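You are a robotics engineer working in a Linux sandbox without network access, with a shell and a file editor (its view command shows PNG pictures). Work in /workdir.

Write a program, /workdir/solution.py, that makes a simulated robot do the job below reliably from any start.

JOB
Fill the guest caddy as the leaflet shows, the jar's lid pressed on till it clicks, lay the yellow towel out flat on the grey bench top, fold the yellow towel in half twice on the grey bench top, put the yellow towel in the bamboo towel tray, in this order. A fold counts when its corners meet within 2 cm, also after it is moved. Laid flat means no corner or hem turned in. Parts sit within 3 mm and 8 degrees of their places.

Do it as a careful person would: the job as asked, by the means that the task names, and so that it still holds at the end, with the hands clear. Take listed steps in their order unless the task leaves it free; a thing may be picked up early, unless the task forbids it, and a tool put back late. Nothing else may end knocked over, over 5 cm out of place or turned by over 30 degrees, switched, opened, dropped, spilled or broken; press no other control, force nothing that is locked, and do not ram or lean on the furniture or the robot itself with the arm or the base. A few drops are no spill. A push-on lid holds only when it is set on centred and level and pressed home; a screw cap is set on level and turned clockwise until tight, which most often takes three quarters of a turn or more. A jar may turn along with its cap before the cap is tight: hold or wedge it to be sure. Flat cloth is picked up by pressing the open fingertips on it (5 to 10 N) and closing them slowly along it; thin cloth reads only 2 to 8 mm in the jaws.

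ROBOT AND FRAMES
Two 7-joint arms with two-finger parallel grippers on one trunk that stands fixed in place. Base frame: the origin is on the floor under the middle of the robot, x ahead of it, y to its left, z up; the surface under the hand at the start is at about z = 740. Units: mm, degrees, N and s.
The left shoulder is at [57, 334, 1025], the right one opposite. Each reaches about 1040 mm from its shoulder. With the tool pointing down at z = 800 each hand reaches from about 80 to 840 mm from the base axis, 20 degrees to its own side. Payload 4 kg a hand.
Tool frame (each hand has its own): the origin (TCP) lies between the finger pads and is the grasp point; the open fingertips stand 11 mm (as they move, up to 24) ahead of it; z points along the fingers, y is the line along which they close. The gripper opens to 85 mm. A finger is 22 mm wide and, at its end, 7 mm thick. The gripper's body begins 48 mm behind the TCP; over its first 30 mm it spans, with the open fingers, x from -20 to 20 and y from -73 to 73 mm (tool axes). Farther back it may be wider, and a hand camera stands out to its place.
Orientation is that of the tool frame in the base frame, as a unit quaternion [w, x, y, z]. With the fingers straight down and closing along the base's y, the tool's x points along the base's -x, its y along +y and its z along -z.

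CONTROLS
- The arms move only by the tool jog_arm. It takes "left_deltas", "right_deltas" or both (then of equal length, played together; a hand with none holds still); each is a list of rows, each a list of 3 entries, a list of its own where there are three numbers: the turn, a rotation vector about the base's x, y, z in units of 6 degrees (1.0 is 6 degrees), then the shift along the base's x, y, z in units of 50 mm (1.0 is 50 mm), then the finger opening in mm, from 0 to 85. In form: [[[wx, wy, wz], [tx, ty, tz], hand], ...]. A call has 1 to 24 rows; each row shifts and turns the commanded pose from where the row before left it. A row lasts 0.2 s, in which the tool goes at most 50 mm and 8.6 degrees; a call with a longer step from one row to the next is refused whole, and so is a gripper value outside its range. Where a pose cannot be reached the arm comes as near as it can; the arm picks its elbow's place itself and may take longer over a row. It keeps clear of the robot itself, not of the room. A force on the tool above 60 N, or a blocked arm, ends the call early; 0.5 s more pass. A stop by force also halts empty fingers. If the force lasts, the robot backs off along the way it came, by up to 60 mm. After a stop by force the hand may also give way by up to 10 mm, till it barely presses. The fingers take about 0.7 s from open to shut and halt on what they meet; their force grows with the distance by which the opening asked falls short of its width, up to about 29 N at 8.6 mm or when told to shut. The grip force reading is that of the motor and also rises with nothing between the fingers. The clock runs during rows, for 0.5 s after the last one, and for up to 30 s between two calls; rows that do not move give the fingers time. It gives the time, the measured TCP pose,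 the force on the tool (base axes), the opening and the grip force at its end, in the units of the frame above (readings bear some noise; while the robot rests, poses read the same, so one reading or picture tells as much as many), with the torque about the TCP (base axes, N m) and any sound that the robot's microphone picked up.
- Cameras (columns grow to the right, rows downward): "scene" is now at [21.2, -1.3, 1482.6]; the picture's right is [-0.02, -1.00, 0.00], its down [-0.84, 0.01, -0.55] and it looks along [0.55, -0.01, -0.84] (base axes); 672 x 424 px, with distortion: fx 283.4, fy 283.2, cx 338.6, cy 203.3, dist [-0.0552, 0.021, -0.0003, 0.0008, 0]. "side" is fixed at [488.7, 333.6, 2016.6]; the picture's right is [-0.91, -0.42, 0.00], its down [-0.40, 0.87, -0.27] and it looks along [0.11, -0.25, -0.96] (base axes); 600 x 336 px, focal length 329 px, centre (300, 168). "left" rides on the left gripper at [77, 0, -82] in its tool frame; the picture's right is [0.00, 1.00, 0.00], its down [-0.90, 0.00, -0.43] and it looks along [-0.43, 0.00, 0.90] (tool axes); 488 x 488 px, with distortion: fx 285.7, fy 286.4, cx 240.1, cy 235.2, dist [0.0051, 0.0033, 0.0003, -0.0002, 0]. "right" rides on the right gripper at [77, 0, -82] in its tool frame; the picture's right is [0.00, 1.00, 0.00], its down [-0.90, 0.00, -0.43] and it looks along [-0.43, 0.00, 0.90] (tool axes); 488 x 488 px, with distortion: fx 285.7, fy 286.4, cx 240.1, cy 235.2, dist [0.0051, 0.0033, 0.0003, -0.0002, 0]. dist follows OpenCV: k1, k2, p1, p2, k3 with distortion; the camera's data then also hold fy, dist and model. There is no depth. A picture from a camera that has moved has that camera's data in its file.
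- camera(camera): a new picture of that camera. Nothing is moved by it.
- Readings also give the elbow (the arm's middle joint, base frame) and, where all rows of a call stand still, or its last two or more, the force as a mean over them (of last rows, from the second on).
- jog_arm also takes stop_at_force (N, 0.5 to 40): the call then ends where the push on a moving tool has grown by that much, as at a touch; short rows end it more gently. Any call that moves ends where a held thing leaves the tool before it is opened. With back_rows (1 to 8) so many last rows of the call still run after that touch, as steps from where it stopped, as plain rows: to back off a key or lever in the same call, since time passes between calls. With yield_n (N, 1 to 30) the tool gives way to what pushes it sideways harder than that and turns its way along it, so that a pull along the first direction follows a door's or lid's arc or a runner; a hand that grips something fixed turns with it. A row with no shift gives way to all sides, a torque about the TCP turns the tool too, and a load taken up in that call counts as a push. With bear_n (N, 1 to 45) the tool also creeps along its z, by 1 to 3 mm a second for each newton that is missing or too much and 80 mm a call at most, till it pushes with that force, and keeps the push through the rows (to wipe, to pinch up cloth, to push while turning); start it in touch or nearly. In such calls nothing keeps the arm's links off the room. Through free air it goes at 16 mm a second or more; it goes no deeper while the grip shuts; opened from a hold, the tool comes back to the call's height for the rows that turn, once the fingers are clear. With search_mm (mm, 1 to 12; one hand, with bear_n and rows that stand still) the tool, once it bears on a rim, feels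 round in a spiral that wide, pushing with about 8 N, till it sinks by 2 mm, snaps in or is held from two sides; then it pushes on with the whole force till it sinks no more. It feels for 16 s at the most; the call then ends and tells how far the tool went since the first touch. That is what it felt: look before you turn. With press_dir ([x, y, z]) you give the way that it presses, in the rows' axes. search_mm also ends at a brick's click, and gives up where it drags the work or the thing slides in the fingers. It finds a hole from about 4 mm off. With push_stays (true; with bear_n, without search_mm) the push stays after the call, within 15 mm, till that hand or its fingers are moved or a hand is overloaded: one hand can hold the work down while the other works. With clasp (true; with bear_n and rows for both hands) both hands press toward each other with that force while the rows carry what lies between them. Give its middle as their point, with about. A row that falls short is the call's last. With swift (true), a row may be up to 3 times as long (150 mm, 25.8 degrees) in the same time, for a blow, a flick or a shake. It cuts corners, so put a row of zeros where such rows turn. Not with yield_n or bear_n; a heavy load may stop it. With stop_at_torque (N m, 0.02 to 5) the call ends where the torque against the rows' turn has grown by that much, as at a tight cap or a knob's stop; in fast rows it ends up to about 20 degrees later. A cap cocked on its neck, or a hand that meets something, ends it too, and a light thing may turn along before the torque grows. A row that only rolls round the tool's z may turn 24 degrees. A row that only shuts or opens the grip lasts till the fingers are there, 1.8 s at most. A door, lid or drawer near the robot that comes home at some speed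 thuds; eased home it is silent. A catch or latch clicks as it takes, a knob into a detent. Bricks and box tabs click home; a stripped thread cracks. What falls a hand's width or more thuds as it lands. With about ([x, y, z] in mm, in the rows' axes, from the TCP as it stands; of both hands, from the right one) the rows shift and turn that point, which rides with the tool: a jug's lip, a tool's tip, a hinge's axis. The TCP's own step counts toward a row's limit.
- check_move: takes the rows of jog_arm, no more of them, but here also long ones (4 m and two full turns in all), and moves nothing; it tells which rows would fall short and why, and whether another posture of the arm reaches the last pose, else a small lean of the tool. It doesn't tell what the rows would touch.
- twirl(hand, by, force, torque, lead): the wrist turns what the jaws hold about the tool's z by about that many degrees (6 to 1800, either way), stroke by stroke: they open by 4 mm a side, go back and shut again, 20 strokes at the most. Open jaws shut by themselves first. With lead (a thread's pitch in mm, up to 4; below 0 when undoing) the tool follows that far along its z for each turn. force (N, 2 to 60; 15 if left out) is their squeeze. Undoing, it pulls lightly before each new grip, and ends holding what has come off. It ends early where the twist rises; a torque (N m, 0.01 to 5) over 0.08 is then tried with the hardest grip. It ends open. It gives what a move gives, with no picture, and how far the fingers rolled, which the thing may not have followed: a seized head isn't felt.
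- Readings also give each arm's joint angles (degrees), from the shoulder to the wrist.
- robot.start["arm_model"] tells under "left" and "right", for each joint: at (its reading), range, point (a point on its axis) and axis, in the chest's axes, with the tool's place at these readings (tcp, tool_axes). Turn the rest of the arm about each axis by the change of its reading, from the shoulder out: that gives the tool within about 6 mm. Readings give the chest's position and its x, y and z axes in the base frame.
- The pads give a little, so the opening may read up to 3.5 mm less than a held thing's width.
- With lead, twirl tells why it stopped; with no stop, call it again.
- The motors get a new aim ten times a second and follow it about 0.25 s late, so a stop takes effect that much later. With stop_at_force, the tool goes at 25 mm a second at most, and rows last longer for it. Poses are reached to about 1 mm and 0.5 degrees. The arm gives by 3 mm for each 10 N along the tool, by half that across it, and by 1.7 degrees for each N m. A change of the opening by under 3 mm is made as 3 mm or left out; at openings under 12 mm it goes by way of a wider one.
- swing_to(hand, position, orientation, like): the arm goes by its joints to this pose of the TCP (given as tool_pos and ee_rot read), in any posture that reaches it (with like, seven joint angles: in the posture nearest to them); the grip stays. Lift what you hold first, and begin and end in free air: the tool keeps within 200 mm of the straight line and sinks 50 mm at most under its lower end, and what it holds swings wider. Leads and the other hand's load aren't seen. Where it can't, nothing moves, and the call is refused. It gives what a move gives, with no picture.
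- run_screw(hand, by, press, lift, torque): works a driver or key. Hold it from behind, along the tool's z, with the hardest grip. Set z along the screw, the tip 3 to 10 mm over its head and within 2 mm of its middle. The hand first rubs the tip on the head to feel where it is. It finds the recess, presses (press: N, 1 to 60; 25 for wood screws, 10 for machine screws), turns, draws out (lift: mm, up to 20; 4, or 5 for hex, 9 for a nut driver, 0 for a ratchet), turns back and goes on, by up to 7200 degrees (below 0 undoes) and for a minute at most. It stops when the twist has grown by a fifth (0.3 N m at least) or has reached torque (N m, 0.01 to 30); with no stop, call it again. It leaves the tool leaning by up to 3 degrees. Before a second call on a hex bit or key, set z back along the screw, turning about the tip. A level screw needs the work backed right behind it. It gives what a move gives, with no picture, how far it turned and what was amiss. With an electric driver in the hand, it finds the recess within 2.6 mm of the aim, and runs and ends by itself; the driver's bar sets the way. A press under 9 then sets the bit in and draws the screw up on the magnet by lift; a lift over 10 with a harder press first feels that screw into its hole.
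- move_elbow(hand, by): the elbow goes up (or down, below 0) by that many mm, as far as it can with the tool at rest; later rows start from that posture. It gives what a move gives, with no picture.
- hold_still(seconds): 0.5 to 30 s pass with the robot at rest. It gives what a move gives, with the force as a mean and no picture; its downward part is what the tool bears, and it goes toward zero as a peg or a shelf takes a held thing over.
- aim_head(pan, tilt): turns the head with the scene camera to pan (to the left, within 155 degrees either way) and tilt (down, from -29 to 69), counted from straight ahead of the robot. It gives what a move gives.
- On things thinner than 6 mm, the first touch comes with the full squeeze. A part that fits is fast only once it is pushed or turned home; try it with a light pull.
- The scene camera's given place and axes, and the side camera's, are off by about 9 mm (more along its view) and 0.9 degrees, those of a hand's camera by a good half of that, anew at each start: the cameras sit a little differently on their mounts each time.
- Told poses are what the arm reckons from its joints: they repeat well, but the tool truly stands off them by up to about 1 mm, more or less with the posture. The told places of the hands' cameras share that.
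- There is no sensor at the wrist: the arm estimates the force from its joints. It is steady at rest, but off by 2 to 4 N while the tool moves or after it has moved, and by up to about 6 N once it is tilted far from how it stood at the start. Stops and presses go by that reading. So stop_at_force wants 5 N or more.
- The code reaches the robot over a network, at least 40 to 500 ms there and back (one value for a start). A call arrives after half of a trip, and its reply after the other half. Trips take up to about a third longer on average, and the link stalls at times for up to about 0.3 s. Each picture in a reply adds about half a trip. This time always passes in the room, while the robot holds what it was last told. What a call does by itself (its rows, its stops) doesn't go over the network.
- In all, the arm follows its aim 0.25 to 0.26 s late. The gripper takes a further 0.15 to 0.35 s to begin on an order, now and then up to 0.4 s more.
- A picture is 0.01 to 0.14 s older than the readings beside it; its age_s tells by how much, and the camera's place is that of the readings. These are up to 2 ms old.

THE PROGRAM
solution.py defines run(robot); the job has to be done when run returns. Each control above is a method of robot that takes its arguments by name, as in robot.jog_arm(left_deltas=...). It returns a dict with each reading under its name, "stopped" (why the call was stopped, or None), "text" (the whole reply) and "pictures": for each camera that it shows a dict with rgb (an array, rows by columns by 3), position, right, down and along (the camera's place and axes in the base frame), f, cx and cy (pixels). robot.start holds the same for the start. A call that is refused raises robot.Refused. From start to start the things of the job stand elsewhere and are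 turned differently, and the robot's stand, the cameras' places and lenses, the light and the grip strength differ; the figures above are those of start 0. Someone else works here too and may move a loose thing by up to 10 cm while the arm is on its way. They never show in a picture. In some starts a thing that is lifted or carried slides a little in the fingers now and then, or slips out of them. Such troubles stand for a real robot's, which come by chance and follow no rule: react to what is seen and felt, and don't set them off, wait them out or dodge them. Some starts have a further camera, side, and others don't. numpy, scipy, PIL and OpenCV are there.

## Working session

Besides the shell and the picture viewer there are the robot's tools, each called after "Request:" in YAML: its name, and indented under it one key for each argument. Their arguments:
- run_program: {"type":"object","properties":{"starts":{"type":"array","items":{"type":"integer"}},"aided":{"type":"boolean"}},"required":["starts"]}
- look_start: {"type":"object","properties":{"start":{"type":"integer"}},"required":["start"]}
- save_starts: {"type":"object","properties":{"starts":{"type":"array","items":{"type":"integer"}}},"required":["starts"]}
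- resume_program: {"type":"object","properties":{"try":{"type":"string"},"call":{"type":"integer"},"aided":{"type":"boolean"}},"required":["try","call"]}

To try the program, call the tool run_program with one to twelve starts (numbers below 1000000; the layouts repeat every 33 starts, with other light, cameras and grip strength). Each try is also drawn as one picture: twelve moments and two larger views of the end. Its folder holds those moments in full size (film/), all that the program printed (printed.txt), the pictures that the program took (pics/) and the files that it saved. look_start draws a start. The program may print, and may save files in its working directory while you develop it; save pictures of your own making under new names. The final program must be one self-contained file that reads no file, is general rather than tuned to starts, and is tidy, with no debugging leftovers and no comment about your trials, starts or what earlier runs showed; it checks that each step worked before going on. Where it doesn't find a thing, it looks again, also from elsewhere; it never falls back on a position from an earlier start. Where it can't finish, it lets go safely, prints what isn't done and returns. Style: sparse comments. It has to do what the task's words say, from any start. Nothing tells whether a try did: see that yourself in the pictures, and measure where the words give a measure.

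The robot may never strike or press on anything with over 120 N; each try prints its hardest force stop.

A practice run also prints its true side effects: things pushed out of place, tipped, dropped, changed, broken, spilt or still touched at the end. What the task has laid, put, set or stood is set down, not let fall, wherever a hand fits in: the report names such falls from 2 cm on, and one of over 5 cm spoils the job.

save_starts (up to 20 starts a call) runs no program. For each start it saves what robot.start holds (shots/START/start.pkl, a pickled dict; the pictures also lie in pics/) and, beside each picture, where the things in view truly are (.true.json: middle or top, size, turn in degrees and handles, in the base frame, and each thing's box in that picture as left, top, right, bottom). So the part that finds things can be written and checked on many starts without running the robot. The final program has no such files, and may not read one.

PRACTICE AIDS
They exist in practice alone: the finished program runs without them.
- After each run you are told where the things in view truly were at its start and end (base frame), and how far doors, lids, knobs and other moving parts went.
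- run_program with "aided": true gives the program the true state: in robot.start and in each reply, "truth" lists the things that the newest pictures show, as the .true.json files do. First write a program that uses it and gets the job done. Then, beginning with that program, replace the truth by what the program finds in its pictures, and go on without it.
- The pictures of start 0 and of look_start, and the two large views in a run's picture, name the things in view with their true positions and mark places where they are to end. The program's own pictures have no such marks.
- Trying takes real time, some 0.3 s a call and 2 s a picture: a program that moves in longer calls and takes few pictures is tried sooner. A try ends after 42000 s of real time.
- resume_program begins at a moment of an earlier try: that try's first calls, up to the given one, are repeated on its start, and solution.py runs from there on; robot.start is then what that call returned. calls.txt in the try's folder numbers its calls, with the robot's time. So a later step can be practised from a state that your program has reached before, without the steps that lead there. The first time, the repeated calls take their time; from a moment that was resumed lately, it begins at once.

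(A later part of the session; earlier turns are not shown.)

```bash
cd /workdir; cat dev/p10_core.py
```

```text
"""Fills the guest caddy, then lays out, folds and puts away the yellow towel.

Lengths are in mm and angles in degrees, in the base frame unless a name says otherwise.
"""
import contextlib
import copy
import functools
import itertools
from collections import namedtuple

import cv2
import numpy as np
from scipy.ndimage import gaussian_filter1d, maximum_filter1d, minimum_filter1d
from scipy.optimize import least_squares
from scipy.spatial.transform import Rotation

X, Y, Z = np.eye(3)
DOWN = np.diag([-1.0, 1.0, -1.0])
BENCH_WIDTH, BENCH_DEPTH, WALL_GAP, FRONT_LIP = 1140.0, 780.0, 17.0, 11.0
CAMERA_AT = np.array([77.0, 0.0, -82.0])
CAMERA_TILT = 25.5
JOINT_STEP = 10.0
PRESS = {"press_dir": [0, 0, -1]}
TOOL_BALLS = np.array([[0, 0, -260, 48], [0, 0, -210, 46], [0, 0, -165, 46], [0, 0, -120, 42], [0, 30, -70, 36],
                       [0, -30, -70, 36], [0, 22, -20, 22], [0, -22, -20, 22], [0, 14, 10, 15], [0, -14, 10, 15],
                       [82, 0, -93, 32], [52, 24, -180, 28], [52, -24, -180, 28]], float)


class Trouble(Exception):
    """A step did not work out."""


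def persist(step, tries, mend=lambda: None):
    """Repeats a step till it works, mending things after each failure."""
    for left in reversed(range(tries)):
        try:
            return step()
        except Trouble as trouble:
            report("Trouble", trouble)
            mend()
            if not left:
                raise


# ---------------------------------------------------------------- geometry

def vec(*parts):
    return np.hstack(parts).astype(float)


def norm(v):
    return float(np.linalg.norm(v))


def unit(v):
    return np.asarray(v, float) / max(norm(v), 1e-9)


def turn(axis, degrees):
    return cv2.Rodrigues(np.asarray(axis, float) * np.radians(degrees))[0]


def rotvec(R):
    return Rotation.from_matrix(R).as_rotvec(degrees=True)


def heading(v):
    return float(np.degrees(np.arctan2(v[1], v[0])))


def toward(degrees):
    return turn(Z, degrees) @ X


def wrap(degrees, period=360.0):
    return (degrees + period / 2) % period - period / 2


def orthonormal(M):
    u, _, v = np.linalg.svd(M)
    return u @ v


def facing(yaw, pitch=0.0):
    """Tool axes with the camera behind a hand that faces yaw; pitch swings the fingers forward."""
    return turn(Z, yaw) @ turn(Y, -pitch) @ DOWN


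def tip_ahead(opening):
    return float(np.interp(opening, [0, 20, 40, 60, 85], [24, 24, 22.5, 19, 11]))


class Pose(namedtuple("Pose", "p R")):
    def __matmul__(self, other):
        return Pose(self.p + self.R @ other.p, self.R @ other.R)

    def inverse(self):
        return Pose(-self.R.T @ self.p, self.R.T)

    def apply(self, points):
        return np.asarray(points, float) @ self.R.T + self.p

    def shifted(self, by):
        return Pose(self.p + by, self.R)

    def at_height(self, z):
        return Pose(vec(self.p[:2], z), self.R)

    def blend(self, other, t):
        return Pose(self.p + t * (other.p - self.p), turn(rotvec(other.R @ self.R.T), t) @ self.R)

    def steps_to(self, other, step, angle):
        return max(norm(other.p - self.p) / step, norm(rotvec(other.R @ self.R.T)) / angle)

    @property
    def yaw(self):
        return heading(self.R[:, 0])


def standing(x, y, z, yaw=0.0):
    return Pose(vec(x, y, z), turn(Z, yaw))


# ---------------------------------------------------------------- arms

class Chain:
    """Kinematics of one arm."""

    def __init__(self, model, chest):
        self.limits = np.array(model["range"], float)
        self.at = np.array(model["at"], float)
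        self.points = np.array(model["point"], float) + chest
        self.axes = np.array([unit(a) for a in model["axis"]])
        self.tool = Pose(vec(model["tcp"]) + chest, orthonormal(np.array(model["tool_axes"]).T))
        self.upright, points, axes = self.forward(np.zeros(7))
        self.signs = np.sign(axes.sum(1))
        self.shoulder = vec(points[0, :2], points[1, 2])
        self.lengths = np.diff(vec(points[1::2, 2], self.upright.p[2]))

    def forward(self, q):
        R, t, points, axes = np.eye(3), np.zeros(3), [], []
        for point, axis, angle in zip(self.points, self.axes, q - self.at):
            points.append(R @ point + t)
            axes.append(R @ axis)
            R = R @ turn(axis, angle)
            t = points[-1] - R @ point
        return Pose(t, R) @ self.tool, np.array(points), np.array(axes)

    def settle(self, q, goal, rounds):
        """Least joint motion onto a pose, as the arm's own controller makes it."""
        for _ in range(rounds):
            pose, points, axes = self.forward(q)
            error = np.concatenate([goal.p - pose.p, 300 * cv2.Rodrigues(goal.R @ pose.R.T)[0].ravel()])
            if norm(error) < 1:
                break
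            J = np.vstack([np.cross(axes, pose.p - points).T, 300 * axes.T])
            q = q + np.degrees(J.T @ np.linalg.solve(J @ J.T + 50 * np.eye(6), error))
        return q, norm(error)

    def follow(self, q, poses):
        """Joint angles along straight moves through the poses, or None if out of reach."""
        track, here = [q], self.forward(q)[0]
        for goal in poses:
            count = int(here.steps_to(goal, 40, 10)) + 1
            for i in range(count):
                q, error = self.settle(q, here.blend(goal, (i + 1) / count), 5)
                if error > 3:
                    return None
                track.append(q)
            here = goal
        return track

    def stations(self, q, poses):
        """Joint angles at each of the poses in turn."""
        return [q := self.follow(q, [pose])[-1] for pose in poses]

    def postures(self, goal):
        """Joint angles that reach a pose, for several places of the elbow."""
        upper, fore, hand = self.lengths
        wrist = goal.p - hand * goal.R[:, 2] - self.shoulder
        span = norm(wrist)
        if not 240 < span < upper + fore - 0.5:
            return
        along = wrist / span
        up = unit(Z - along * along[2])
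        foot = (upper ** 2 - fore ** 2 + span ** 2) / (2 * span)
        for swivel in range(-75, 76, 15):
            elbow = along * foot + turn(along, swivel) @ up * np.sqrt(upper ** 2 - foot ** 2)
            u, f = unit(elbow), unit(wrist - elbow)
            bend = np.degrees(np.arccos(np.clip(u @ f, -1, 1)))
            x = unit(f - u * (u @ f))
            shoulder = np.column_stack([x, np.cross(u, x), u])
            rest = (shoulder @ turn(Y, bend)).T @ goal.R @ self.upright.R.T
            for a, b in itertools.product(self.twists(shoulder), self.twists(rest)):
                q = wrap(vec(a, bend, b) * self.signs)
                if self.margin(q) > 0 and abs(q[0]) < 120 and abs(q[2]) < 130:
                    q, error = self.settle(q, goal, 8)
                    if error < 3:
                        yield q

    @staticmethod
    def twists(R):
        a = vec(heading(R[:2, 2]), np.degrees(np.arccos(np.clip(R[2, 2], -1, 1))), heading((-R[2, 0], R[2, 1])))
        return a, a * [1, -1, 1] + [180, 0, 180]

    def margin(self, q):
        return min((q - self.limits[:, 0]).min(), (self.limits[:, 1] - q).min())

    def body(self, q):
        """Balls (x, y, z, radius) that stand for the arm and its gripper."""
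        pose, points, _ = self.forward(q)
        links = np.vstack([np.linspace(self.shoulder, points[3], 7)[:-1], np.linspace(points[3], points[5], 6)])
        return np.vstack([np.c_[links, np.full(12, 48.0)], np.c_[pose.apply(TOOL_BALLS[:, :3]), TOOL_BALLS[:, 3]]])


def apart(a, b):
    return float((np.linalg.norm(a[:, None, :3] - b[:, :3], axis=2) - a[:, 3:] - b[:, 3]).min())


class Hand:
    """One arm and its gripper."""

    def __init__(self, rig, name):
        self.rig, self.name = rig, name
        self.side = 1 if name == "left" else -1
        self.chain = Chain(rig.state["arm_model"][name], vec(rig.state["chest position"]))
        self.grip = 85.0 if self.opening > 80 else 0.0
        self.mount, self.grey = np.zeros(6), None

    def reading(self, key):
        return self.rig.state[f"{self.name}_{key}"]

    @property
    def pose(self):
        w, x, y, z = self.reading("ee_rot")
        return Pose(vec(self.reading("tool_pos")), Rotation.from_quat([x, y, z, w]).as_matrix())

    @property
    def joints(self):
        return vec(self.reading("joint angles"))

    @property
    def opening(self):
        return self.reading("opening")

    @property
    def force(self):
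        return vec(self.reading("contact_force"))

    def awkwardness(self, q):
        bench = self.rig.bench
        pose, points, _ = self.chain.forward(q)
        elbow, wrist = points[3], points[5]
        gap = min(*bench.room([elbow, wrist, *pose.apply([[0, 0, -150], CAMERA_AT])]) - [50, 46, 42, 25],
                  min(elbow[2], wrist[2]) - bench.z - 100)
        balls = pose.apply(TOOL_BALLS[:, :3])
        near = min([(shape.distance(at, balls) - TOOL_BALLS[:, 3]).min() for shape, at in self.rig.obstacles], default=np.inf)
        return (max(0, 40 - gap) ** 2 / 120 + max(0, 18 - near) ** 2 / 25
                + max(0, 14 - self.chain.margin(q)) ** 2 / 12 + max(0, 10 - abs(q[1])) / 10
                + max(0, 210 - norm(elbow[:2])) / 10 + max(0, 130 - self.side * elbow[1]) / 40)

    def strain(self, track):
        """How awkward a run of postures is, not counting a way out of the first; from 10 on it is not safe."""
        if track is None:
            return np.inf
        costs = [self.awkwardness(q) for q in track]
        while len(costs) > 1 and costs[1] < costs[0] + 0.05:
            del costs[0]
        jump = np.abs(np.diff(track, axis=0)).max() if len(track) > 1 else 0
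        return max(costs) + max(0, jump - 22) / 3

    def eased(self, pose, axis=None):
        """The pose, leant about the fingertips just enough to be well within reach."""
        upper, fore, hand = self.chain.lengths
        tips = pose.apply([0, 0, 24])
        axis = unit(np.cross(tips - self.chain.shoulder, Z)) if axis is None else axis
        for lean in sorted(range(-60, 80, 2), key=abs):
            R = turn(axis, lean) @ pose.R
            wrist = tips - (hand + 24) * R[:, 2] - self.chain.shoulder
            span = norm(wrist)
            if 290 < span < 708:
                inner = np.degrees(np.arccos((span ** 2 + fore ** 2 - upper ** 2) / (2 * span * fore)))
                forearm = turn(unit(np.cross(Z, wrist)), inner) @ unit(wrist)
                if forearm @ R[:, 2] > np.cos(np.radians(103)):
                    return Pose(tips - 24 * R[:, 2], R)
        return pose

    def clear(self, track):
        """Whether a run of postures keeps away from the other arm as it stands."""
        other = self.rig.other(self)
        there = other.chain.body(other.joints)
        gaps = [apart(self.chain.body(q), there) for q in track]
        return min(gaps) > min(12, gaps[0] - 2)

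    def ways(self, poses, limit=10.0):
        """Strain and first joint angles of the ways through the poses, best first."""
        found = []
        for q in self.chain.postures(poses[0]):
            if (q[5] > -25 or self.joints[5] < 0) and self.awkwardness(q) < limit:
                strain = max(self.awkwardness(q), self.strain(self.chain.follow(q, poses[1:])))
                if strain < limit:
                    found.append((strain, q))
        return sorted(found, key=lambda way: way[0] + norm(way[1] - self.joints) / 400)

    def can_swing(self, a, b):
        track = [a + (b - a) * t for t in np.linspace(0, 1, int(np.abs(b - a).max() / 10) + 2)]
        places = np.array([self.chain.forward(q)[0].p for q in track])
        line = np.linspace(places[0], places[-1], len(places))
        return (self.strain(track) < 10 and self.clear(track) and (places - line)[:, 2].min() > -20
                and np.linalg.norm(places - line, axis=1).max() < 70)

    def swing(self, goal, q):
        x, y, z, w = Rotation.from_matrix(goal.R).as_quat()
        self.rig.call("swing_to", hand=self.name, position=goal.p.tolist(), orientation=[w, x, y, z], like=q.tolist())
        if self.rig.stopped:
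            raise Trouble(self.rig.stopped)

    def swing_route(self, a, b, depth=3):
        """Postures that keep a swing from a to b near the straight line."""
        if self.can_swing(a, b):
            return [b]
        if depth == 0:
            return None
        middle = (a + b) / 2
        place = (self.chain.forward(a)[0].p + self.chain.forward(b)[0].p) / 2
        middle, error = self.chain.settle(middle, Pose(place, self.chain.forward(middle)[0].R), 12)
        if error > 3:
            return None
        first, second = self.swing_route(a, middle, depth - 1), self.swing_route(middle, b, depth - 1)
        return first and second and first + second

    def route(self, goal, then=(), heed=True):
        """Strain, arrival posture and swings (none for a straight move) of the best way to a pose."""
        # A turn of half a circle could go either way round, so it is left to a swing.
        track = self.chain.follow(self.joints, [goal]) if norm(rotvec(goal.R @ self.pose.R.T)) < 174 else None
        best = np.inf, None, []
        if track is not None and (not heed or self.clear(track)):
            best = max(self.strain(track), self.strain(self.chain.follow(track[-1], then))), track[-1], []
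        for strain, q in self.ways([goal, *then], min(10, best[0] - 1.5)) if best[0] > 2 else ():
            swings = self.swing_route(self.joints, q) if heed else [q]
            if swings:
                return strain + 1.5, q, swings
        return best

    def travel(self, goal, then=(), grip=None):
        """Goes through free air to a pose, in a posture that also suits the poses after it."""
        strain, _, swings = self.route(goal, then)
        if strain >= 10:
            raise Trouble(f"the {self.name} hand has no safe way to {goal.p.round()}")
        for q in swings:
            self.swing(goal if q is swings[-1] else self.chain.forward(q)[0], q)
        if not swings:
            self.move(goal, grip=grip)
        elif grip is not None:
            self.set_grip(grip)

    def move(self, *poses, grip=None, **options):
        if grip is not None:
            self.grip = float(grip)
        self.rig.move({self: poses}, **options)

    def shift(self, by, **options):
        self.move(self.pose.shifted(by), **options)

    def home_in(self, goal, within=0.45, tries=5):
        for _ in range(tries):
            if norm((self.pose.p - goal.p)[:2]) < within and self.pose.steps_to(goal, 1.5, 0.5) < 1:
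                return
            self.move(goal)

        if opening != self.grip:
            self.grip = float(opening)
            self.stay(1)

    def stay(self, rows, **options):
        self.rig.play({self: [(self.pose, self.grip)] * rows}, **options)

    def park(self):
        self.travel(self.eased(Pose(self.rig.bench.at(170, self.side * 360, 280), facing(self.side * 80))))

    def look(self):
        view = View(self.rig.picture(self.name), self)
        if self.grey is None:
            self.grey = view.grey(self.rig.bench)
        return view

    def look_at(self, target, yaw, pitch, distance):
        """Takes a picture with a point in the middle of the part that the fingers leave free."""
        for aside, more in itertools.product((0, -25, 25, -50, 50), (0, 12, -12, 24)):
            R = facing(yaw + aside, pitch + more)
            pose = Pose(target - R @ (CAMERA_AT + distance * turn(Y, -10) @ Z), R)
            if self.route(pose)[0] < 5:
                self.travel(pose, grip=85)
                return self.look()
        raise Trouble(f"the {self.name} hand cannot look at {target.round()}")


class Rig:
    """The robot, with its newest readings."""

    def __init__(self, robot):
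        self.robot = robot
        self.state = dict(robot.start)
        self.stopped, self.sounds = None, []
        self.hands = self.left, self.right = Hand(self, "left"), Hand(self, "right")
        self.views = [View(picture) for name, picture in self.state["pictures"].items() if name not in ("left", "right")]
        self.bench, self.obstacles = find_bench(self.views), []

    def leave_walls(self):
        for hand in self.hands:
            if self.bench.room(hand.pose.p) < 120:
                hand.shift(hand.side * Y * (self.bench.room(hand.pose.p) - 120))

    def resurvey(self, views):
        self.views += views
        self.bench = find_bench(self.views, self.bench)
        report("bench", vars(self.bench))

    def call(self, control, **arguments):
        try:
            reply = getattr(self.robot, control)(**arguments)
        except self.robot.Refused as refusal:
            raise Trouble(f"{control} was refused: {refusal}") from refusal
        self.state.update(reply)
        self.stopped = reply.get("stopped")
        if reply.get("heard"):
            self.sounds.append(str(reply["heard"]))
        return reply

    def picture(self, camera):
        return self.call("camera", camera=camera)["pictures"][camera]

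    def wait(self, seconds):
        self.call("hold_still", seconds=seconds)

    def other(self, hand):
        return self.left if hand is self.right else self.right

    def play(self, tracks, **options):
        """Plays a list of (pose, opening) for each hand, one entry to a row."""
        rows = {}
        for hand, track in tracks.items():
            before = [hand.pose] + [pose for pose, _ in track]
            rows[f"{hand.name}_deltas"] = [
                [(rotvec(b.R @ a.R.T) / 6).tolist(), ((b.p - a.p) / 50).tolist(), float(np.clip(opening, 0, 85))]
                for a, (b, opening) in zip(before, track)]
            hand.grip = float(track[-1][1])
        for first in range(0, len(track), 24):
            self.call("jog_arm", **{key: value[first:first + 24] for key, value in rows.items()}, **options)
            if self.stopped:
                break

    def move(self, paths, step=40.0, angle=8.0, may_stop=False, roughly=False, **options):
        """Moves the hands together, in straight lines through equally many poses."""
        paths = {hand: [hand.pose, *path] for hand, path in paths.items()}
        legs = [max(path[i].steps_to(path[i + 1], step, angle) for path in paths.values())
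                for i in range(len(next(iter(paths.values()))) - 1)]
        marks = np.cumsum([0, *np.maximum(legs, 1e-6)])

        def pose_at(hand, time):
            t = np.interp(time, marks, np.arange(len(marks)))
            i = min(int(t), len(legs) - 1)
            return paths[hand][i].blend(paths[hand][i + 1], t - i)

        # Rows that ask for fast joints make the arm throw its elbow outward, so they are shortened.
        times = np.linspace(0, marks[-1], int(np.ceil(marks[-1])) + 1)
        effort = np.ones(len(times) - 1)
        for hand in paths:
            track = [hand.joints]
            for time in times[1:]:
                track.append(hand.chain.settle(track[-1], pose_at(hand, time), 5)[0])
            effort = np.maximum(effort, np.abs(np.diff(track, axis=0)).max(1) / JOINT_STEP)
        spent = np.cumsum([0, *np.minimum(effort, 4)])
        times = np.interp(np.linspace(0, spent[-1], int(np.ceil(spent[-1] - 1e-6)) + 1)[1:], spent, times)
        self.play({hand: [(pose_at(hand, time), hand.grip) for time in times] for hand in paths}, **options)
        if self.stopped and not may_stop and "stop_at_force" not in options:
            raise Trouble(self.stopped)
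        short = {hand: path[-1:] for hand, path in paths.items() if hand.pose.steps_to(path[-1], 15, 6) > 1}
        if short and not (self.stopped or roughly or "bear_n" in options):
            self.move(short, step, angle, may_stop, True, **options)
            for hand, (goal,) in short.items():
                if not self.stopped and hand.pose.steps_to(goal, 15, 6) > 1:
                    raise Trouble(f"the {hand.name} hand fell short of {goal.p.round()}")


class Bench:
    """The bench top, which has walls at its sides and back."""

    def __init__(self, front, left, z):
        self.front, self.left, self.z = front, left, z

    @property
    def right(self):
        return self.left - BENCH_WIDTH

    @property
    def middle(self):
        return self.left - BENCH_WIDTH / 2

    def at(self, x, y, height=0.0):
        return vec(self.front + x, self.middle + y, self.z + height)

    def room(self, points):
        """How far points are from the walls, and from whatever leans on the back one."""
        x, y, z = np.transpose(points)
        back = self.front + np.minimum(BENCH_DEPTH, 585 + 0.7 * (z - self.z))
        return np.minimum(BENCH_WIDTH / 2 - abs(y - self.middle), back - x)
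```

```bash
cd /workdir; cat dev/p35_caddy.py dev/p90_main.py dev/x8.py dev/x40.py dev/x48.py dev/dev_common.py
```

```text
# ---------------------------------------------------------------- filling the caddy

TRAY_FLOOR, CLEAR_HEIGHT = 6.0, 100.0
PITCHES = {0: 0, 12: 0.5, -12: 0.8, 22: 1.5, -22: 2, 32: 3, -32: 3.5, 45: 5, -45: 5.5}

# Where each part belongs in the caddy's frame, and how deep it goes in there.
SEATS = {**{part: (standing(x, 70, 8), 18) for part, x in zip(BOTTLES, (-60, -20, 20, 60))},
         JAR: (standing(-40, 8, 8), 18), TUMBLER: (standing(40, 8, 8), 18), LID: (standing(-40, 8, 47.2), 6.8),
         DISH: (standing(0, -60, 8), 6), SOAP: (standing(0, -60, 12), 13)}

# The middle of the pads' contact, the line they close along, and how far they may reach below that middle.
Grip = namedtuple("Grip", "point closing width opening room cost")
GRIPS = {**dict.fromkeys(BOTTLES, [Grip((0, 0, 48), 0, 28, 40, 11, 0), Grip((0, 0, 73), 0, 19, 31, 6, 2)]),
         JAR: [Grip((0, 0, 35), 0, 48, 60, 12, 0)], TUMBLER: [Grip((0, 0, 62), 0, 50, 62, 15, 0)],
         LID: [Grip((0, 0, 12.5), 0, 48, 60, 4, 0)],
         DISH: [Grip((0, 28, 12.8), 90, 4, 14, 4.2, 0), Grip((44, 0, 12.8), 0, 4, 14, 4.2, 1.5)],
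         SOAP: [Grip((0, 0, 17), 90, 40, 48, 5, 0), Grip((0, 0, 17), 0, 70, 82, 5, 2)]}
Transfer = namedtuple("Transfer", "grip tool goal spin_from spin_to then")


@functools.cache
def gripper_balls(opening):
    """Points (x, y, z, radius) that cover the gripper and its camera."""
    palm, _, *fingers = gripper_blocks(opening, 14)
    points = np.vstack([a + t * (b - a) for part in (palm, *fingers)
                        for a, b in itertools.combinations(part, 2) for t in (0, 0.25, 0.5, 0.75, 1)])
    points = np.unique(points.round(1), axis=0)
    return np.vstack([np.c_[points, np.zeros(len(points))], TOOL_BALLS[TOOL_BALLS[:, 2] < -90]])


def upright(pose):
    return pose.R[2, 2] > 0.8


def lying(part, z):
    """The pose of a round part on its side, with its middle over the origin."""
    return Pose(vec(-part.size[2] / 2, 0, z + part.size[0]), turn(Y, 90))


def spun(pose, degrees):
    return pose @ standing(0, 0, 0, degrees)


class CaddyWork:
    def __init__(self, rig):
        self.rig, self.hand = rig, rig.left
        self.caddy, self.loose, self.placed, self.last_seen = None, {}, {}, {}
        self.spoilt = {part: [] for part in PARTS}

    @property
    def bench(self):
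        return self.rig.bench

    def things(self):
        return {**self.loose, **{part: self.caddy @ pose for part, pose in self.placed.items()}}

    def seat(self, part):
        seat, under = SEATS[part][0], {LID: JAR, SOAP: DISH}.get(part)
        if under in self.placed:
            seat = Pose(vec(self.placed[under].p[:2], seat.p[2]), seat.R)
        return self.caddy @ seat

    def seated(self, part, pose):
        seat = self.seat(part)
        return (norm((pose.p - seat.p)[:2]) < 2.4 and abs(pose.p[2] - seat.p[2]) < 3 and pose.R[2, 2] > 0.997
                and (not part.period or abs(wrap(pose.yaw - seat.yaw, part.period)) < 5))

    # ---- looking

    def masked(self, view, shape, held=()):
        """The view without the things that may stand in front of a shape."""
        view, eye, things = copy.copy(view), view.camera().p, self.things()
        view.free = view.free.copy()
        for other, pose in [*things.items(), *held]:
            if shape is CADDY or (other is not shape and shape in things and (other, shape) not in ((JAR, LID), (DISH, SOAP))
                                  and norm((pose.p - eye)[:2]) < norm((things[shape].p - eye)[:2])):
                view.hide(pose.apply(other.points), 5)
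        return view

    def twins(self, part):
        return [(other, pose) for other, pose in self.things().items() if other is not part and other.hue == part.hue]

    def find_caddy(self):
        for x, y, yaw in ((370, 160, 25), (330, 0, 0), (330, 300, 70)):
            view = self.hand.look_at(self.bench.at(x, y), yaw, 0, 430)
            if self.placed and self.check_caddy(view):
                return
            sighting = search(CADDY, [view], standing(0, 0, self.bench.z))
            report("find", CADDY, sighting)
            if sighting.good:
                self.caddy = sighting.pose.at_height(self.bench.z)
                return
        raise Trouble("the caddy was not found")

    def calibrate(self):
        """Sets the seats of both hand cameras by the empty caddy."""
        left, right = self.rig.hands
        right.park()
        self.find_caddy()
        self.caddy = calibrate(left, self.caddy, ((-25, 20), (25, -5), (70, 22), (115, 0)))
        left.park()
        calibrate(right, self.caddy, ((20, 20), (65, 32), (100, 12)))
        right.park()

    def survey(self):
        views = [self.hand.look_at(self.bench.at(440, 430, 30), yaw, pitch, 300) for yaw, pitch in ((90, 8), (40, 18))]
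        self.rig.resurvey(views)
        for part in sorted(PARTS, key=lambda part: -part.reach):
            sighting = search(part, views, standing(0, 0, self.bench.z + TRAY_FLOOR), taken=self.twins(part))
            report("survey", part, sighting)
            if sighting.merit > 0.6:
                self.loose[part] = sighting.pose

    def sight(self, part, views, centre=None, radius=np.inf):
        """Finds a part that may stand, lie or lean anywhere."""
        def at(height, *region):
            rests = [standing(0, 0, self.bench.z + height), lying(part, self.bench.z + height)][:1 + (part.size[2] > 40)]
            return [search(part, views, rest, *region, self.twins(part)) for rest in rests]

        sightings = at(0, centre, radius) + at(TRAY_FLOOR, centre, radius)
        if centre is None or norm((centre - self.caddy.p)[:2]) < CADDY.reach + radius:
            for height in {14, 26, SEATS[part][0].p[2]}:
                sightings += at(height, *((self.caddy.p, CADDY.reach) if centre is None else (centre, radius)))
        sightings.sort(key=lambda sighting: -sighting.merit)
        free = best_of(fit(part, sighting.pose, views, [4, 4, 6, 8, 8, 8], (9, 7, 5, 4, 3, 2, 1.5)) for sighting in sightings[:3])
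        report("level", part, sightings[0], sightings[0].pose.R[:, 2])
        report("free", part, free, free.pose.R[:, 2])
        return free if free.merit > sightings[0].merit + 0.07 else sightings[0]

    def find_part(self, part):
        """Looks for a part round where it last was, then all over the bench."""
        def look_round(target, manners, distance):
            target = np.clip(vec(target[:2], self.bench.z + 20), self.bench.at(60, -380), self.bench.at(520, 470, 20))
            views = []
            for yaw, pitch in manners:
                with contextlib.suppress(Trouble):
                    views.append(self.hand.look_at(target, yaw, pitch, distance))
            return views or [self.hand.look()]

        targets = [self.bench.at(*place) for place in ((430, 420), (370, 180), (150, 380), (150, 80), (400, -120))]
        for target in [self.last_seen[part]] * (part in self.last_seen) + targets:
            sighting = self.sight(part, look_round(target, ((80, 8), (20, 8)), 340))
            if sighting.merit > 0.42:
                centre = part.middle(sighting.pose)
                sighting = self.sight(part, look_round(centre, ((-10, 20), (50, 0), (105, 20)), 250), centre, 25)
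                if sighting.merit > 0.58:
                    self.loose[part] = sighting.pose
                    return
        raise Trouble(f"the {part.name} was not found")

    def check_caddy(self, view, held=()):
        """Takes up the caddy's place from a picture; false if it is not to be seen there."""
        hidden = self.masked(view, CADDY, held)
        sighting = fit(CADDY, self.caddy, [hidden], [1, 1, 0, 0, 0, 0.7])
        moved = fit(CADDY, self.caddy, [hidden], [8, 8, 0, 0, 0, 4], (14, 10, 7, 5, 3, 2, 1.5))
        report("caddy", CADDY, sighting, sighting.pose.p - self.caddy.p, round(moved.support, 2), moved.pose.p - self.caddy.p)
        if moved.support > sighting.support + 0.05:
            sighting = moved
        if sighting.support < 0.6:
            before, self.caddy = self.caddy, search(CADDY, [view], standing(0, 0, self.bench.z), self.caddy.p, 150).pose
            sighting = fit(CADDY, self.caddy, [self.masked(view, CADDY, held)])
            self.caddy = before
            report("caddy again", CADDY, sighting)
        if sighting.support < 0.6 or sighting.seen < 0.12:
            return False
        if sighting.seen > 0.36 or sighting.pose.steps_to(self.caddy, 2.5, 1.5) > 1:
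            self.caddy = sighting.pose
        return True

    def confirm(self, part):
        """Looks whether a part sits in its place."""
        yaw = np.clip(wrap(self.hand.pose.yaw + 135) + 45, -20, 110)
        for yaw in (yaw, yaw + 70 * np.sign(45.5 - yaw)):
            view = self.hand.look_at(self.caddy.p + 25 * Z, yaw, 8, 250)
            self.placed[part] = self.caddy.inverse() @ self.seat(part)
            if self.check_caddy(view):
                sighting = fit(part, self.seat(part), [self.masked(view, part)], [2, 2, 0, 0, 0, 2 * bool(part.period)], (5, 4, 3, 2, 1.5))
                report("placed", part, sighting, self.caddy.inverse().apply(sighting.pose.p) - SEATS[part][0].p)
                if sighting.good and self.seated(part, sighting.pose):
                    self.placed[part] = self.placed[part].blend(self.caddy.inverse() @ sighting.pose, 0.5)
                    return
        del self.placed[part]
        raise Trouble(f"the {part.name} is not in its place")

    # ---- planning

    def clearance(self, tool, opening, part, floor):
        balls = gripper_balls(opening)
        points, radii = tool.apply(balls[:, :3]), balls[:, 3]
        gaps = [self.bench.room(points) - 5, points[:, 2] - floor, CADDY.distance(self.caddy, points)]
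        gaps += [other.distance(pose, points) for other, pose in self.things().items()
                 if other is not part and norm((pose.p - tool.p)[:2]) < 180]
        gaps = np.min(gaps, axis=0) - radii
        return gaps.min(), gaps[points[:, 2] > points[:, 2].min() + 14].min()

    def lifted(self, tool, pose):
        return tool.shifted(Z * (self.bench.z + CLEAR_HEIGHT + 25 * (not upright(pose)) - pose.p[2]))

    def free_spot(self, part):
        others = [(CADDY, self.caddy), *[thing for thing in self.things().items() if thing[0] is not part]]
        spots = np.array([self.bench.at(x, y) for x in (170, 120) for y in (330, 270, 390)])
        room = np.min([shape.distance(pose, spots) for shape, pose in others], axis=0)
        return standing(*spots[np.minimum(room, 150).argmax()])

    def choose(self, part):
        """A part that lies is stood up first, or before that laid where it can be."""
        if upright(self.loose[part]):
            transfer = self.plan(part, self.seat(part), PITCHES)
        else:
            spot = self.free_spot(part)
            transfer = (self.plan(part, spot, {45: 0, -45: 0, 58: 1, -58: 1})
                        or self.plan(part, standing(*spot.p[:2], 0, 250) @ lying(part, spot.p[2]), {90: 0, -90: 0, 70: 1, -70: 1, 110: 1, -110: 1}))
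        if transfer is None:
            raise Trouble(f"there is no way to take the {part.name}")
        return transfer

    def plan(self, part, goal, pitches):
        """The grip and the turns about the part's axis that best suit both ends of its way."""
        hand, source = self.hand, self.loose[part]
        floor = min(source.p[2], source.apply(part.points)[:, 2].min()) + 1

        def options(pose, tool, grip, floor):
            for spin in range(0, 360, part.period or 15):
                down = spun(pose, spin) @ tool
                wrists = [at.apply([0, 0, -hand.chain.lengths[2]]) for at in (down, self.lifted(down, pose))]
                span = max(norm(wrist - hand.chain.shoulder) for wrist in wrists)
                room = self.bench.room(wrists[0]) - 46
                if span < 722 and room > 15 and down.R[2, 2] < -0.5:
                    tips, rest = self.clearance(down, grip.opening, part, floor)
                    tight = tips < (-3 if part is SOAP else 0.5) or rest < 2
                    if min(tips, rest) > -4:
                        yield max(0, span - 685) / 10 + max(0, 12 - rest) / 2.5 + max(0, 60 - room) / 15 + 6 * tight, spin, down

        ranked, spoilt = [], self.spoilt[part]
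        for grip, side, pitch in itertools.product(GRIPS[part], (90, -90) if part is DISH else (90,), pitches):
            R = facing(grip.closing + side, pitch)
            sine, cosine = sorted(np.abs(R[2, ::2]))
            beyond = (grip.room - 11 * sine) / cosine
            tool = Pose(grip.point + (beyond - tip_ahead(grip.width)) * R[:, 2], R)
            ends = list(options(goal, tool, grip, self.bench.z))
            for a, b in itertools.product(options(source, tool, grip, floor) if ends else (), ends):
                turning = norm(rotvec(b[2].R @ a[2].R.T))
                aside = norm((b[2].apply([60, 0, 0]) - self.caddy.p)[:2]) * upright(source)
                cost = grip.cost + pitches[pitch] * max(1, 8 / grip.room) + a[0] + b[0] + turning / 120 + aside / 100
                cost += 3 * sum(a[2].steps_to(failed, 12, 25) < 1 for failed in spoilt)
                if turning < 165:
                    ranked.append((cost + norm(rotvec(a[2].R @ hand.pose.R.T)) / 200, grip, tool, a, b))
        best, chosen = np.inf, None
        for tried, (cost, grip, tool, a, b) in enumerate(sorted(ranked, key=lambda entry: entry[0])[:150]):
            if cost >= best or (chosen and tried > 25):
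                break
            then = [a[2], self.lifted(a[2], source), self.lifted(b[2], goal), b[2]]
            strain = hand.route(then[1], then)[0]
            if strain < 10 and cost + strain < best:
                best, chosen = cost + strain, Transfer(grip, tool, goal, a[1], b[1], then)
                note = (round(cost, 1), round(strain, 1), grip.point, 'pitch', round(np.degrees(np.arccos(-tool.R[2, 2]))), 'yaw', round(wrap(a[2].yaw + 180)), round(wrap(b[2].yaw + 180)), tried)
        report("plan", part.name, chosen and note)
        return chosen

    # ---- handling

    def holding(self, grip):
        return max(1.5, grip.width - 5) < self.hand.opening < grip.width + 3

    def rise(self):
        pose = self.hand.pose
        self.hand.move(pose.at_height(max(pose.p[2], self.bench.z + CLEAR_HEIGHT + 35)), may_stop=True, roughly=True)

    def let_go(self, grip):
        self.hand.set_grip(grip.opening)
        self.rise()

    def take(self, part):
        """Grips a part; gives the chosen transfer and the part's pose in the tool frame."""
        hand = self.hand
        for _ in range(3):
            before = self.loose[part]
            middle = self.last_seen[part] = part.middle(before)
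            transfer = self.choose(part)
            hand.travel(transfer.then[1], transfer.then, grip=85)
            sighting = search(part, [self.masked(hand.look(), part)], before.shifted(-middle * [1, 1, 0]), middle, 8)
            report("hover", part, sighting, sighting.pose.p - before.p)
            if not sighting.good:
                self.spoilt[part].append(transfer.then[0])
                raise Trouble(f"the {part.name} is not where it was")
            spin = heading(sighting.pose.R.T @ before.R[:, 0])
            self.loose[part] = pose = spun(sighting.pose, spin - wrap(spin, part.period or 1e-6))
            if pose.steps_to(before, 6, 5) < 1:
                break
        else:
            raise Trouble(f"the {part.name} does not keep its place")
        down = spun(pose, transfer.spin_from) @ transfer.tool
        top = pose.apply(part.points)[:, 2].max() - pose.apply(transfer.grip.point)[2]
        hand.move(down.shifted(Z * max(25, top + 22)), grip=transfer.grip.opening)
        hand.move(down, step=5, stop_at_force=10)
        if self.rig.stopped:
            self.spoilt[part].append(down)
            raise Trouble(f"something is in the way at the {part.name}")
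        hand.home_in(down, 0.6, 2)
        hand.set_grip(0)
        report("grip", part.name, hand.opening, (hand.pose.p - down.p))
        if not self.holding(transfer.grip):
            self.spoilt[part].append(down)
            self.let_go(transfer.grip)
            raise Trouble(f"the {part.name} was missed")
        # The pads centre the part between them and leave it where it was along them.
        held, ideal = hand.pose.inverse() @ spun(pose, transfer.spin_from), transfer.tool.inverse()
        return transfer, Pose(vec(held.p[0], ideal.p[1], held.p[2]), ideal.R)

    def gauge(self, part, held, view):
        """How a part really sits in the fingers."""
        tool = self.hand.pose
        steady = fit(part, tool @ held, [view], [0.6, 0.6, 0.5, 0.15, 0.4, 0.4], axes=tool.R)
        slid = max((fit(part, (tool @ held).shifted(-sunk * Z), [view], [3, 0.7, 5, 0.2, 5, 0.7], (10, 7, 5, 3, 2, 1.5), tool.R)
                    for sunk in (0, 7, 14, 21) if sunk < part.size[2] / 2), key=lambda sighting: sighting.support)
        for name, s in (("gauge", steady), ("gauge wide", slid)):
            report(name, part, s, (tool.inverse() @ s.pose).p - held.p, rotvec((tool.inverse() @ s.pose).R @ held.R.T))
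        return tool.inverse() @ (slid if slid.support > steady.support + 0.12 else steady).pose

    def insert(self, part, transfer, held):
        """Carries the held part over its place, looks, and lowers it in."""
        hand, depth = self.hand, SEATS[part][1]
        for _ in range(4):
            seat = spun(self.seat(part), transfer.spin_to)
            hand.move(self.lifted(seat @ held.inverse(), seat), step=30)
            view = hand.look()
            if not self.holding(transfer.grip):
                raise Trouble(f"the {part.name} slipped out")
            held = self.gauge(part, held, view)
            if not self.check_caddy(view, [(part, hand.pose @ held)]):
                raise Trouble("the caddy is not where it was")
            if norm(self.seat(part).p - seat.p) > 6:
                continue
            home = spun(self.seat(part), transfer.spin_to) @ held.inverse()
            above = home.shifted(Z * (depth + 4))
            hand.move(above, step=20)
            hand.home_in(above, 0.35)
            hand.move(home.shifted(-2 * Z), step=2.5, stop_at_force=6)
            report("insert", part.name, hand.pose.p - home.p, hand.force, bool(self.rig.stopped))
            if 3.5 < hand.pose.p[2] - home.p[2] < depth + 4 and part is not SOAP:
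                hand.stay(2, bear_n=8, search_mm=4, **PRESS)
                report("search", part.name, hand.pose.p - home.p, hand.force)
            if hand.pose.p[2] - home.p[2] < max(3.5, depth / 2.5):
                return
            hand.move(self.lifted(hand.pose, seat))
        raise Trouble(f"the {part.name} does not go in")

    def set_down(self, tool, pose):
        self.hand.move(self.lifted(tool, pose), step=25)
        self.hand.move(tool.shifted(18 * Z), step=20)
        self.hand.move(tool.shifted(-6 * Z), step=3, stop_at_force=6)

    def put(self, part):
        """Brings a standing part to its place, or a lying one a step on."""
        hand = self.hand
        transfer, held = self.take(part)
        source, down = self.loose.pop(part), hand.pose
        try:
            hand.move(self.lifted(down, source), step=25)
            if upright(source):
                self.insert(part, transfer, held)
            else:
                self.set_down(spun(transfer.goal, transfer.spin_to) @ held.inverse(), transfer.goal)
                self.loose[part] = transfer.goal
        except Trouble:
            self.rig.wait(1)
            if self.holding(transfer.grip):
                self.rise()
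                self.set_down(down, source)
            raise
        finally:
            self.last_seen[part] = hand.pose.apply([0, 0, 20])
            self.let_go(transfer.grip)

    def press_lid(self):
        """Pushes on the middle of the lid with shut fingers till it clicks."""
        hand, top = self.hand, self.things()[LID].apply(LID.size * Z)
        options = sorted((hand.eased(Pose(top + 24 * Z, facing(yaw))) for yaw in range(-90, 181, 15)),
                         key=lambda pose: norm(rotvec(pose.R @ hand.pose.R.T)))
        down = next((pose for pose in options if hand.route(pose.shifted(70 * Z), [pose])[0] < 6), None)
        if down is None:
            raise Trouble("there is no way to press the lid")
        hand.travel(down.shifted(70 * Z), [down], grip=0)
        hand.move(down.shifted(8 * Z), step=20)
        hand.home_in(down.shifted(8 * Z), 0.7, 2)
        hand.move(down.shifted(-4 * Z), step=3, stop_at_force=6)
        report("touch", hand.pose.p - down.p, hand.force)
        for force in (20, 33, 45):
            if not self.clicked():
                hand.stay(6, bear_n=force, push_stays=True, **PRESS)
                report("press", force, hand.pose.p - down.p, hand.force, self.rig.sounds)
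        if not self.clicked():
            hand.shift(-2.5 * Z, may_stop=True)
            report("press more", hand.pose.p - down.p, hand.force, self.rig.sounds)
        self.rise()
        if not self.clicked():
            del self.placed[LID]
            raise Trouble("the lid did not click")

    def clicked(self):
        return any("snap" in sound or "click" in sound for sound in self.rig.sounds)

    def fit_part(self, part):
        if part not in self.loose:
            self.find_part(part)
        for _ in range(3):
            if part in self.loose and (part is LID and not self.clicked() or not self.seated(part, self.loose[part])):
                self.put(part)
        self.loose.pop(part, None)
        self.confirm(part)
        if part is LID and not self.clicked():
            self.press_lid()
            self.confirm(part)

    def fill(self):
        def mend():
            self.loose.pop(part, None)
            self.placed.pop(part, None)
            self.rise()
            self.find_caddy()

        persist(self.calibrate, 3)
        self.survey()
        for part in PARTS:
            self.rig.sounds.clear()
            persist(lambda: self.fit_part(part), 5, mend)


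def run(robot):
    rig = Rig(robot)
    rig.leave_walls()
    caddy = CaddyWork(rig)
    caddy.fill()
    TowelWork(rig, caddy.caddy).finish()
DROPS={}
def inject(w):
    if START not in DROPS: return
    name,frac=DROPS[START]; ins=w.insert; done=[]
    def insert(part,transfer,held):
        if part.name==name and not done:
            done.append(1); h=w.hand; seat=spun(w.seat(part),transfer.spin_to); goal=w.lifted(seat@held.inverse(),seat); a=h.pose
            n=int(a.steps_to(goal,30,7))+2
            w.rig.play({h:[(a.blend(goal,(i+1)/n),0 if i+3<frac*n else transfer.grip.width+12) for i in range(min(n,int(frac*n)+2))]}); h.set_grip(0); print('INJECTED drop')
            raise Trouble('dropped')
        ins(part,transfer,held)
    w.insert=insert
def caddy_score():
    c=TRUTH[NAMES['caddy']]; cp=standing(*c['centre'][:2],740,c['yaw']); out=[]
    for part in PARTS:
        t=TRUTH[NAMES[part.name]]; d=cp.inverse().apply(t['centre'])-part.middle(SEATS[part][0])
        dy=wrap(t['yaw']-c['yaw'],180) if part.period else 0
        if norm(d[:2])>2.2 or abs(d[2])>1.6 or t['tilt']>3 or abs(dy)>4: out.append((part.name,d.round(1),t['tilt'],dy))
    print('SCORE caddy t',RIG[0].state['time_s'],out or 'all in')
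RIG=[]
def do_caddy(robot):
    rig=Rig(robot); RIG.append(rig); b=TRUTH['grey bench top']['top']; print('true bench',b[0]-390,b[1]+570,vars(rig.bench)); rig.leave_walls()
    w=CaddyWork(rig); inject(w)
    try: w.fill()
    except Trouble as e: print('GAVE UP',e)
    rig.picture('left'); caddy_score(); return w
@guarded
def run(robot): do_caddy(robot)
CAP=560
SHOW_TOWEL=True
def score(tag):
    t=TRUTH['yellow towel']; d=np.array(t['own_corners'],float)[:,:2]
    print('SCORE',tag,'t',RIG[0].state['time_s'],'open',t['lies_open'],'top',t['top_z'],'spread %.0f'%max(norm(a-b) for a in d for b in d),'pairs',sorted(round(norm(a-b)) for a,b in itertools.combinations(d,2))[:2],np.array(t['own_corners']).astype(int).tolist())
def show(tag,q): report(tag,q.points.round().astype(int).tolist(),q.sides.round(),round(min(q.gap,999))); score(tag)
def towel_only(robot):
    rig=Rig(robot); RIG.append(rig); rig.leave_walls(); w=CaddyWork(rig); persist(w.calibrate,3); return w
@guarded
def run(robot):
    w=do_caddy(robot) if FULL(START) else towel_only(robot)
    TowelWork(w.rig,w.caddy).finish()
FULL=lambda s: True
CAP=1000
FULL=lambda s: False
CAP=400

np.set_printoptions(precision=1, suppress=True, linewidth=200, legacy='1.25')
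import os, pickle, builtins, traceback
_LOG = open('log.txt', 'w', buffering=1) if 'runs' in os.getcwd() else None
def print(*a, **k): builtins.print(*a, **k, file=_LOG)
START = int(os.environ.get('N') or (os.getcwd().split('start')[-1].split('_')[0] if 'start' in os.getcwd() else 0))
def resumed(robot):
    if 'arm_model' not in robot.start:
        first = pickle.load(open(f'/workdir/shots/{START % 33}/start.pkl', 'rb'))
        robot.start = {**first, **robot.start, 'resumed': True}
    import glob, json
    for f in glob.glob(f'/workdir/shots/{START % 33}/pics/*.true.json'):
        for t in json.load(open(f))['things']: TRUTH[t['name']] = t
def guarded(f):
    def run(robot):
        resumed(robot)
        try: f(robot)
        except Exception:
            print(traceback.format_exc()); builtins.print(traceback.format_exc()[-200:])
    return run
_call = Rig.call
TRUTH = {}
import time as _time
_T0 = _time.time(); print('wall clock', _T0)
def _predict(h, rows):
    p, q, big = h.pose, h.joints, 0
    for w, t, g in rows:
        p = Pose(p.p + 50 * np.array(t), turn(w, 6) @ p.R)
        n = h.chain.settle(q, p, 6)[0]; big = max(big, np.abs(n - q).max()); q = n
    return q, big
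def _logged(self, control, **a):
    pred = {h: _predict(h, a[h.name + '_deltas']) for h in self.hands if h.name + '_deltas' in a}
    r = _call(self, control, **a)
    for h, (q, big) in pred.items():
        if not r['stopped'] and np.abs(q - h.joints).max() > 6: print('   ELBOW?', h.name, 'predicted', q.round(), 'step', round(big, 1))
    self.n = getattr(self, 'n', 0) + 1
    for t in r.get('truth', []): TRUTH[t['name']] = t
    if control == 'camera':
        t = TRUTH.get('yellow towel')
        print(f'#{self.n} camera', a['camera'], (str(t['own_corners']).replace('.0',''), t['lies_open'], t['top_z']) if t and SHOW_TOWEL else '')
    else:
        hs = [h for h in self.hands if h.name + '_deltas' in a or a.get('hand') == h.name] or self.hands
        o = {k: v for k, v in a.items() if k not in ('left_deltas', 'right_deltas', 'position', 'orientation', 'like', 'hand')}
        extra = {k: v for k, v in r.items() if not k.startswith(('left_', 'right_', 'chest', 'head', 'truth', 'pictures', 'text', 'time_s', 'stopped')) and 'joints allow' not in k}
        print(f'#{self.n} {control[:5]} t={r["time_s"]} w={_time.time()-_T0:.0f}', o or '', *[f'{h.name[0]} {h.pose.p} j{np.round(h.joints).astype(int)} F{h.force} o{h.opening}' for h in hs], (r['stopped'] or '')[:110], extra or '')
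    if r.get('time_s', 0) > CAP: raise RuntimeError('time cap')
    return r
CAP = 1e9
Rig.call = _logged
SHOW_TOWEL = False
def truth_bench(robot):
    for t in robot.start.get('truth', []): TRUTH[t['name']] = t
    b = TRUTH['grey bench top']['top']
    return Bench(b[0] - 390, b[1] + 570, 740.0)
def note(view, o):
    if o is None: return print('   no outline')
    print('   outline area %.0f' % o.area, 'blind %.2f' % o.blind.mean(), *['%s a%d s%d/%d' % (c.p.round(), c.angle, norm(c.sides[0]), norm(c.sides[1])) for c in o.corners])

NAMES={'green bottle':'green shampoo bottle','yellow bottle':'yellow conditioner bottle','blue bottle':'blue shower gel bottle','pink bottle':'pink body milk bottle','jar':'cotton pad jar','tumbler':'white tumbler','soap dish':'guest soap dish','soap':'lavender soap bar','lid':'wooden jar lid','caddy':'walnut guest caddy','towel tray':'bamboo towel tray'}
def report(what, *a):
    a=list(a)
    if a and isinstance(a[0],Shape):
        sh,s=a[:2]; t=TRUTH.get(NAMES[sh.name],{}); c=s.pose.apply(sh.size*Z/2)
        a[:2]=[sh.name,c,'yaw %.1f'%s.pose.yaw if sh.period else '','q %.2f %.2f %.2f'%tuple(s[1:]),'err',c-vec(t.get('centre',t.get('top',[0,0,0]))),'tilt',t.get('tilt'),'|']
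    print('  >',what,*a)
```

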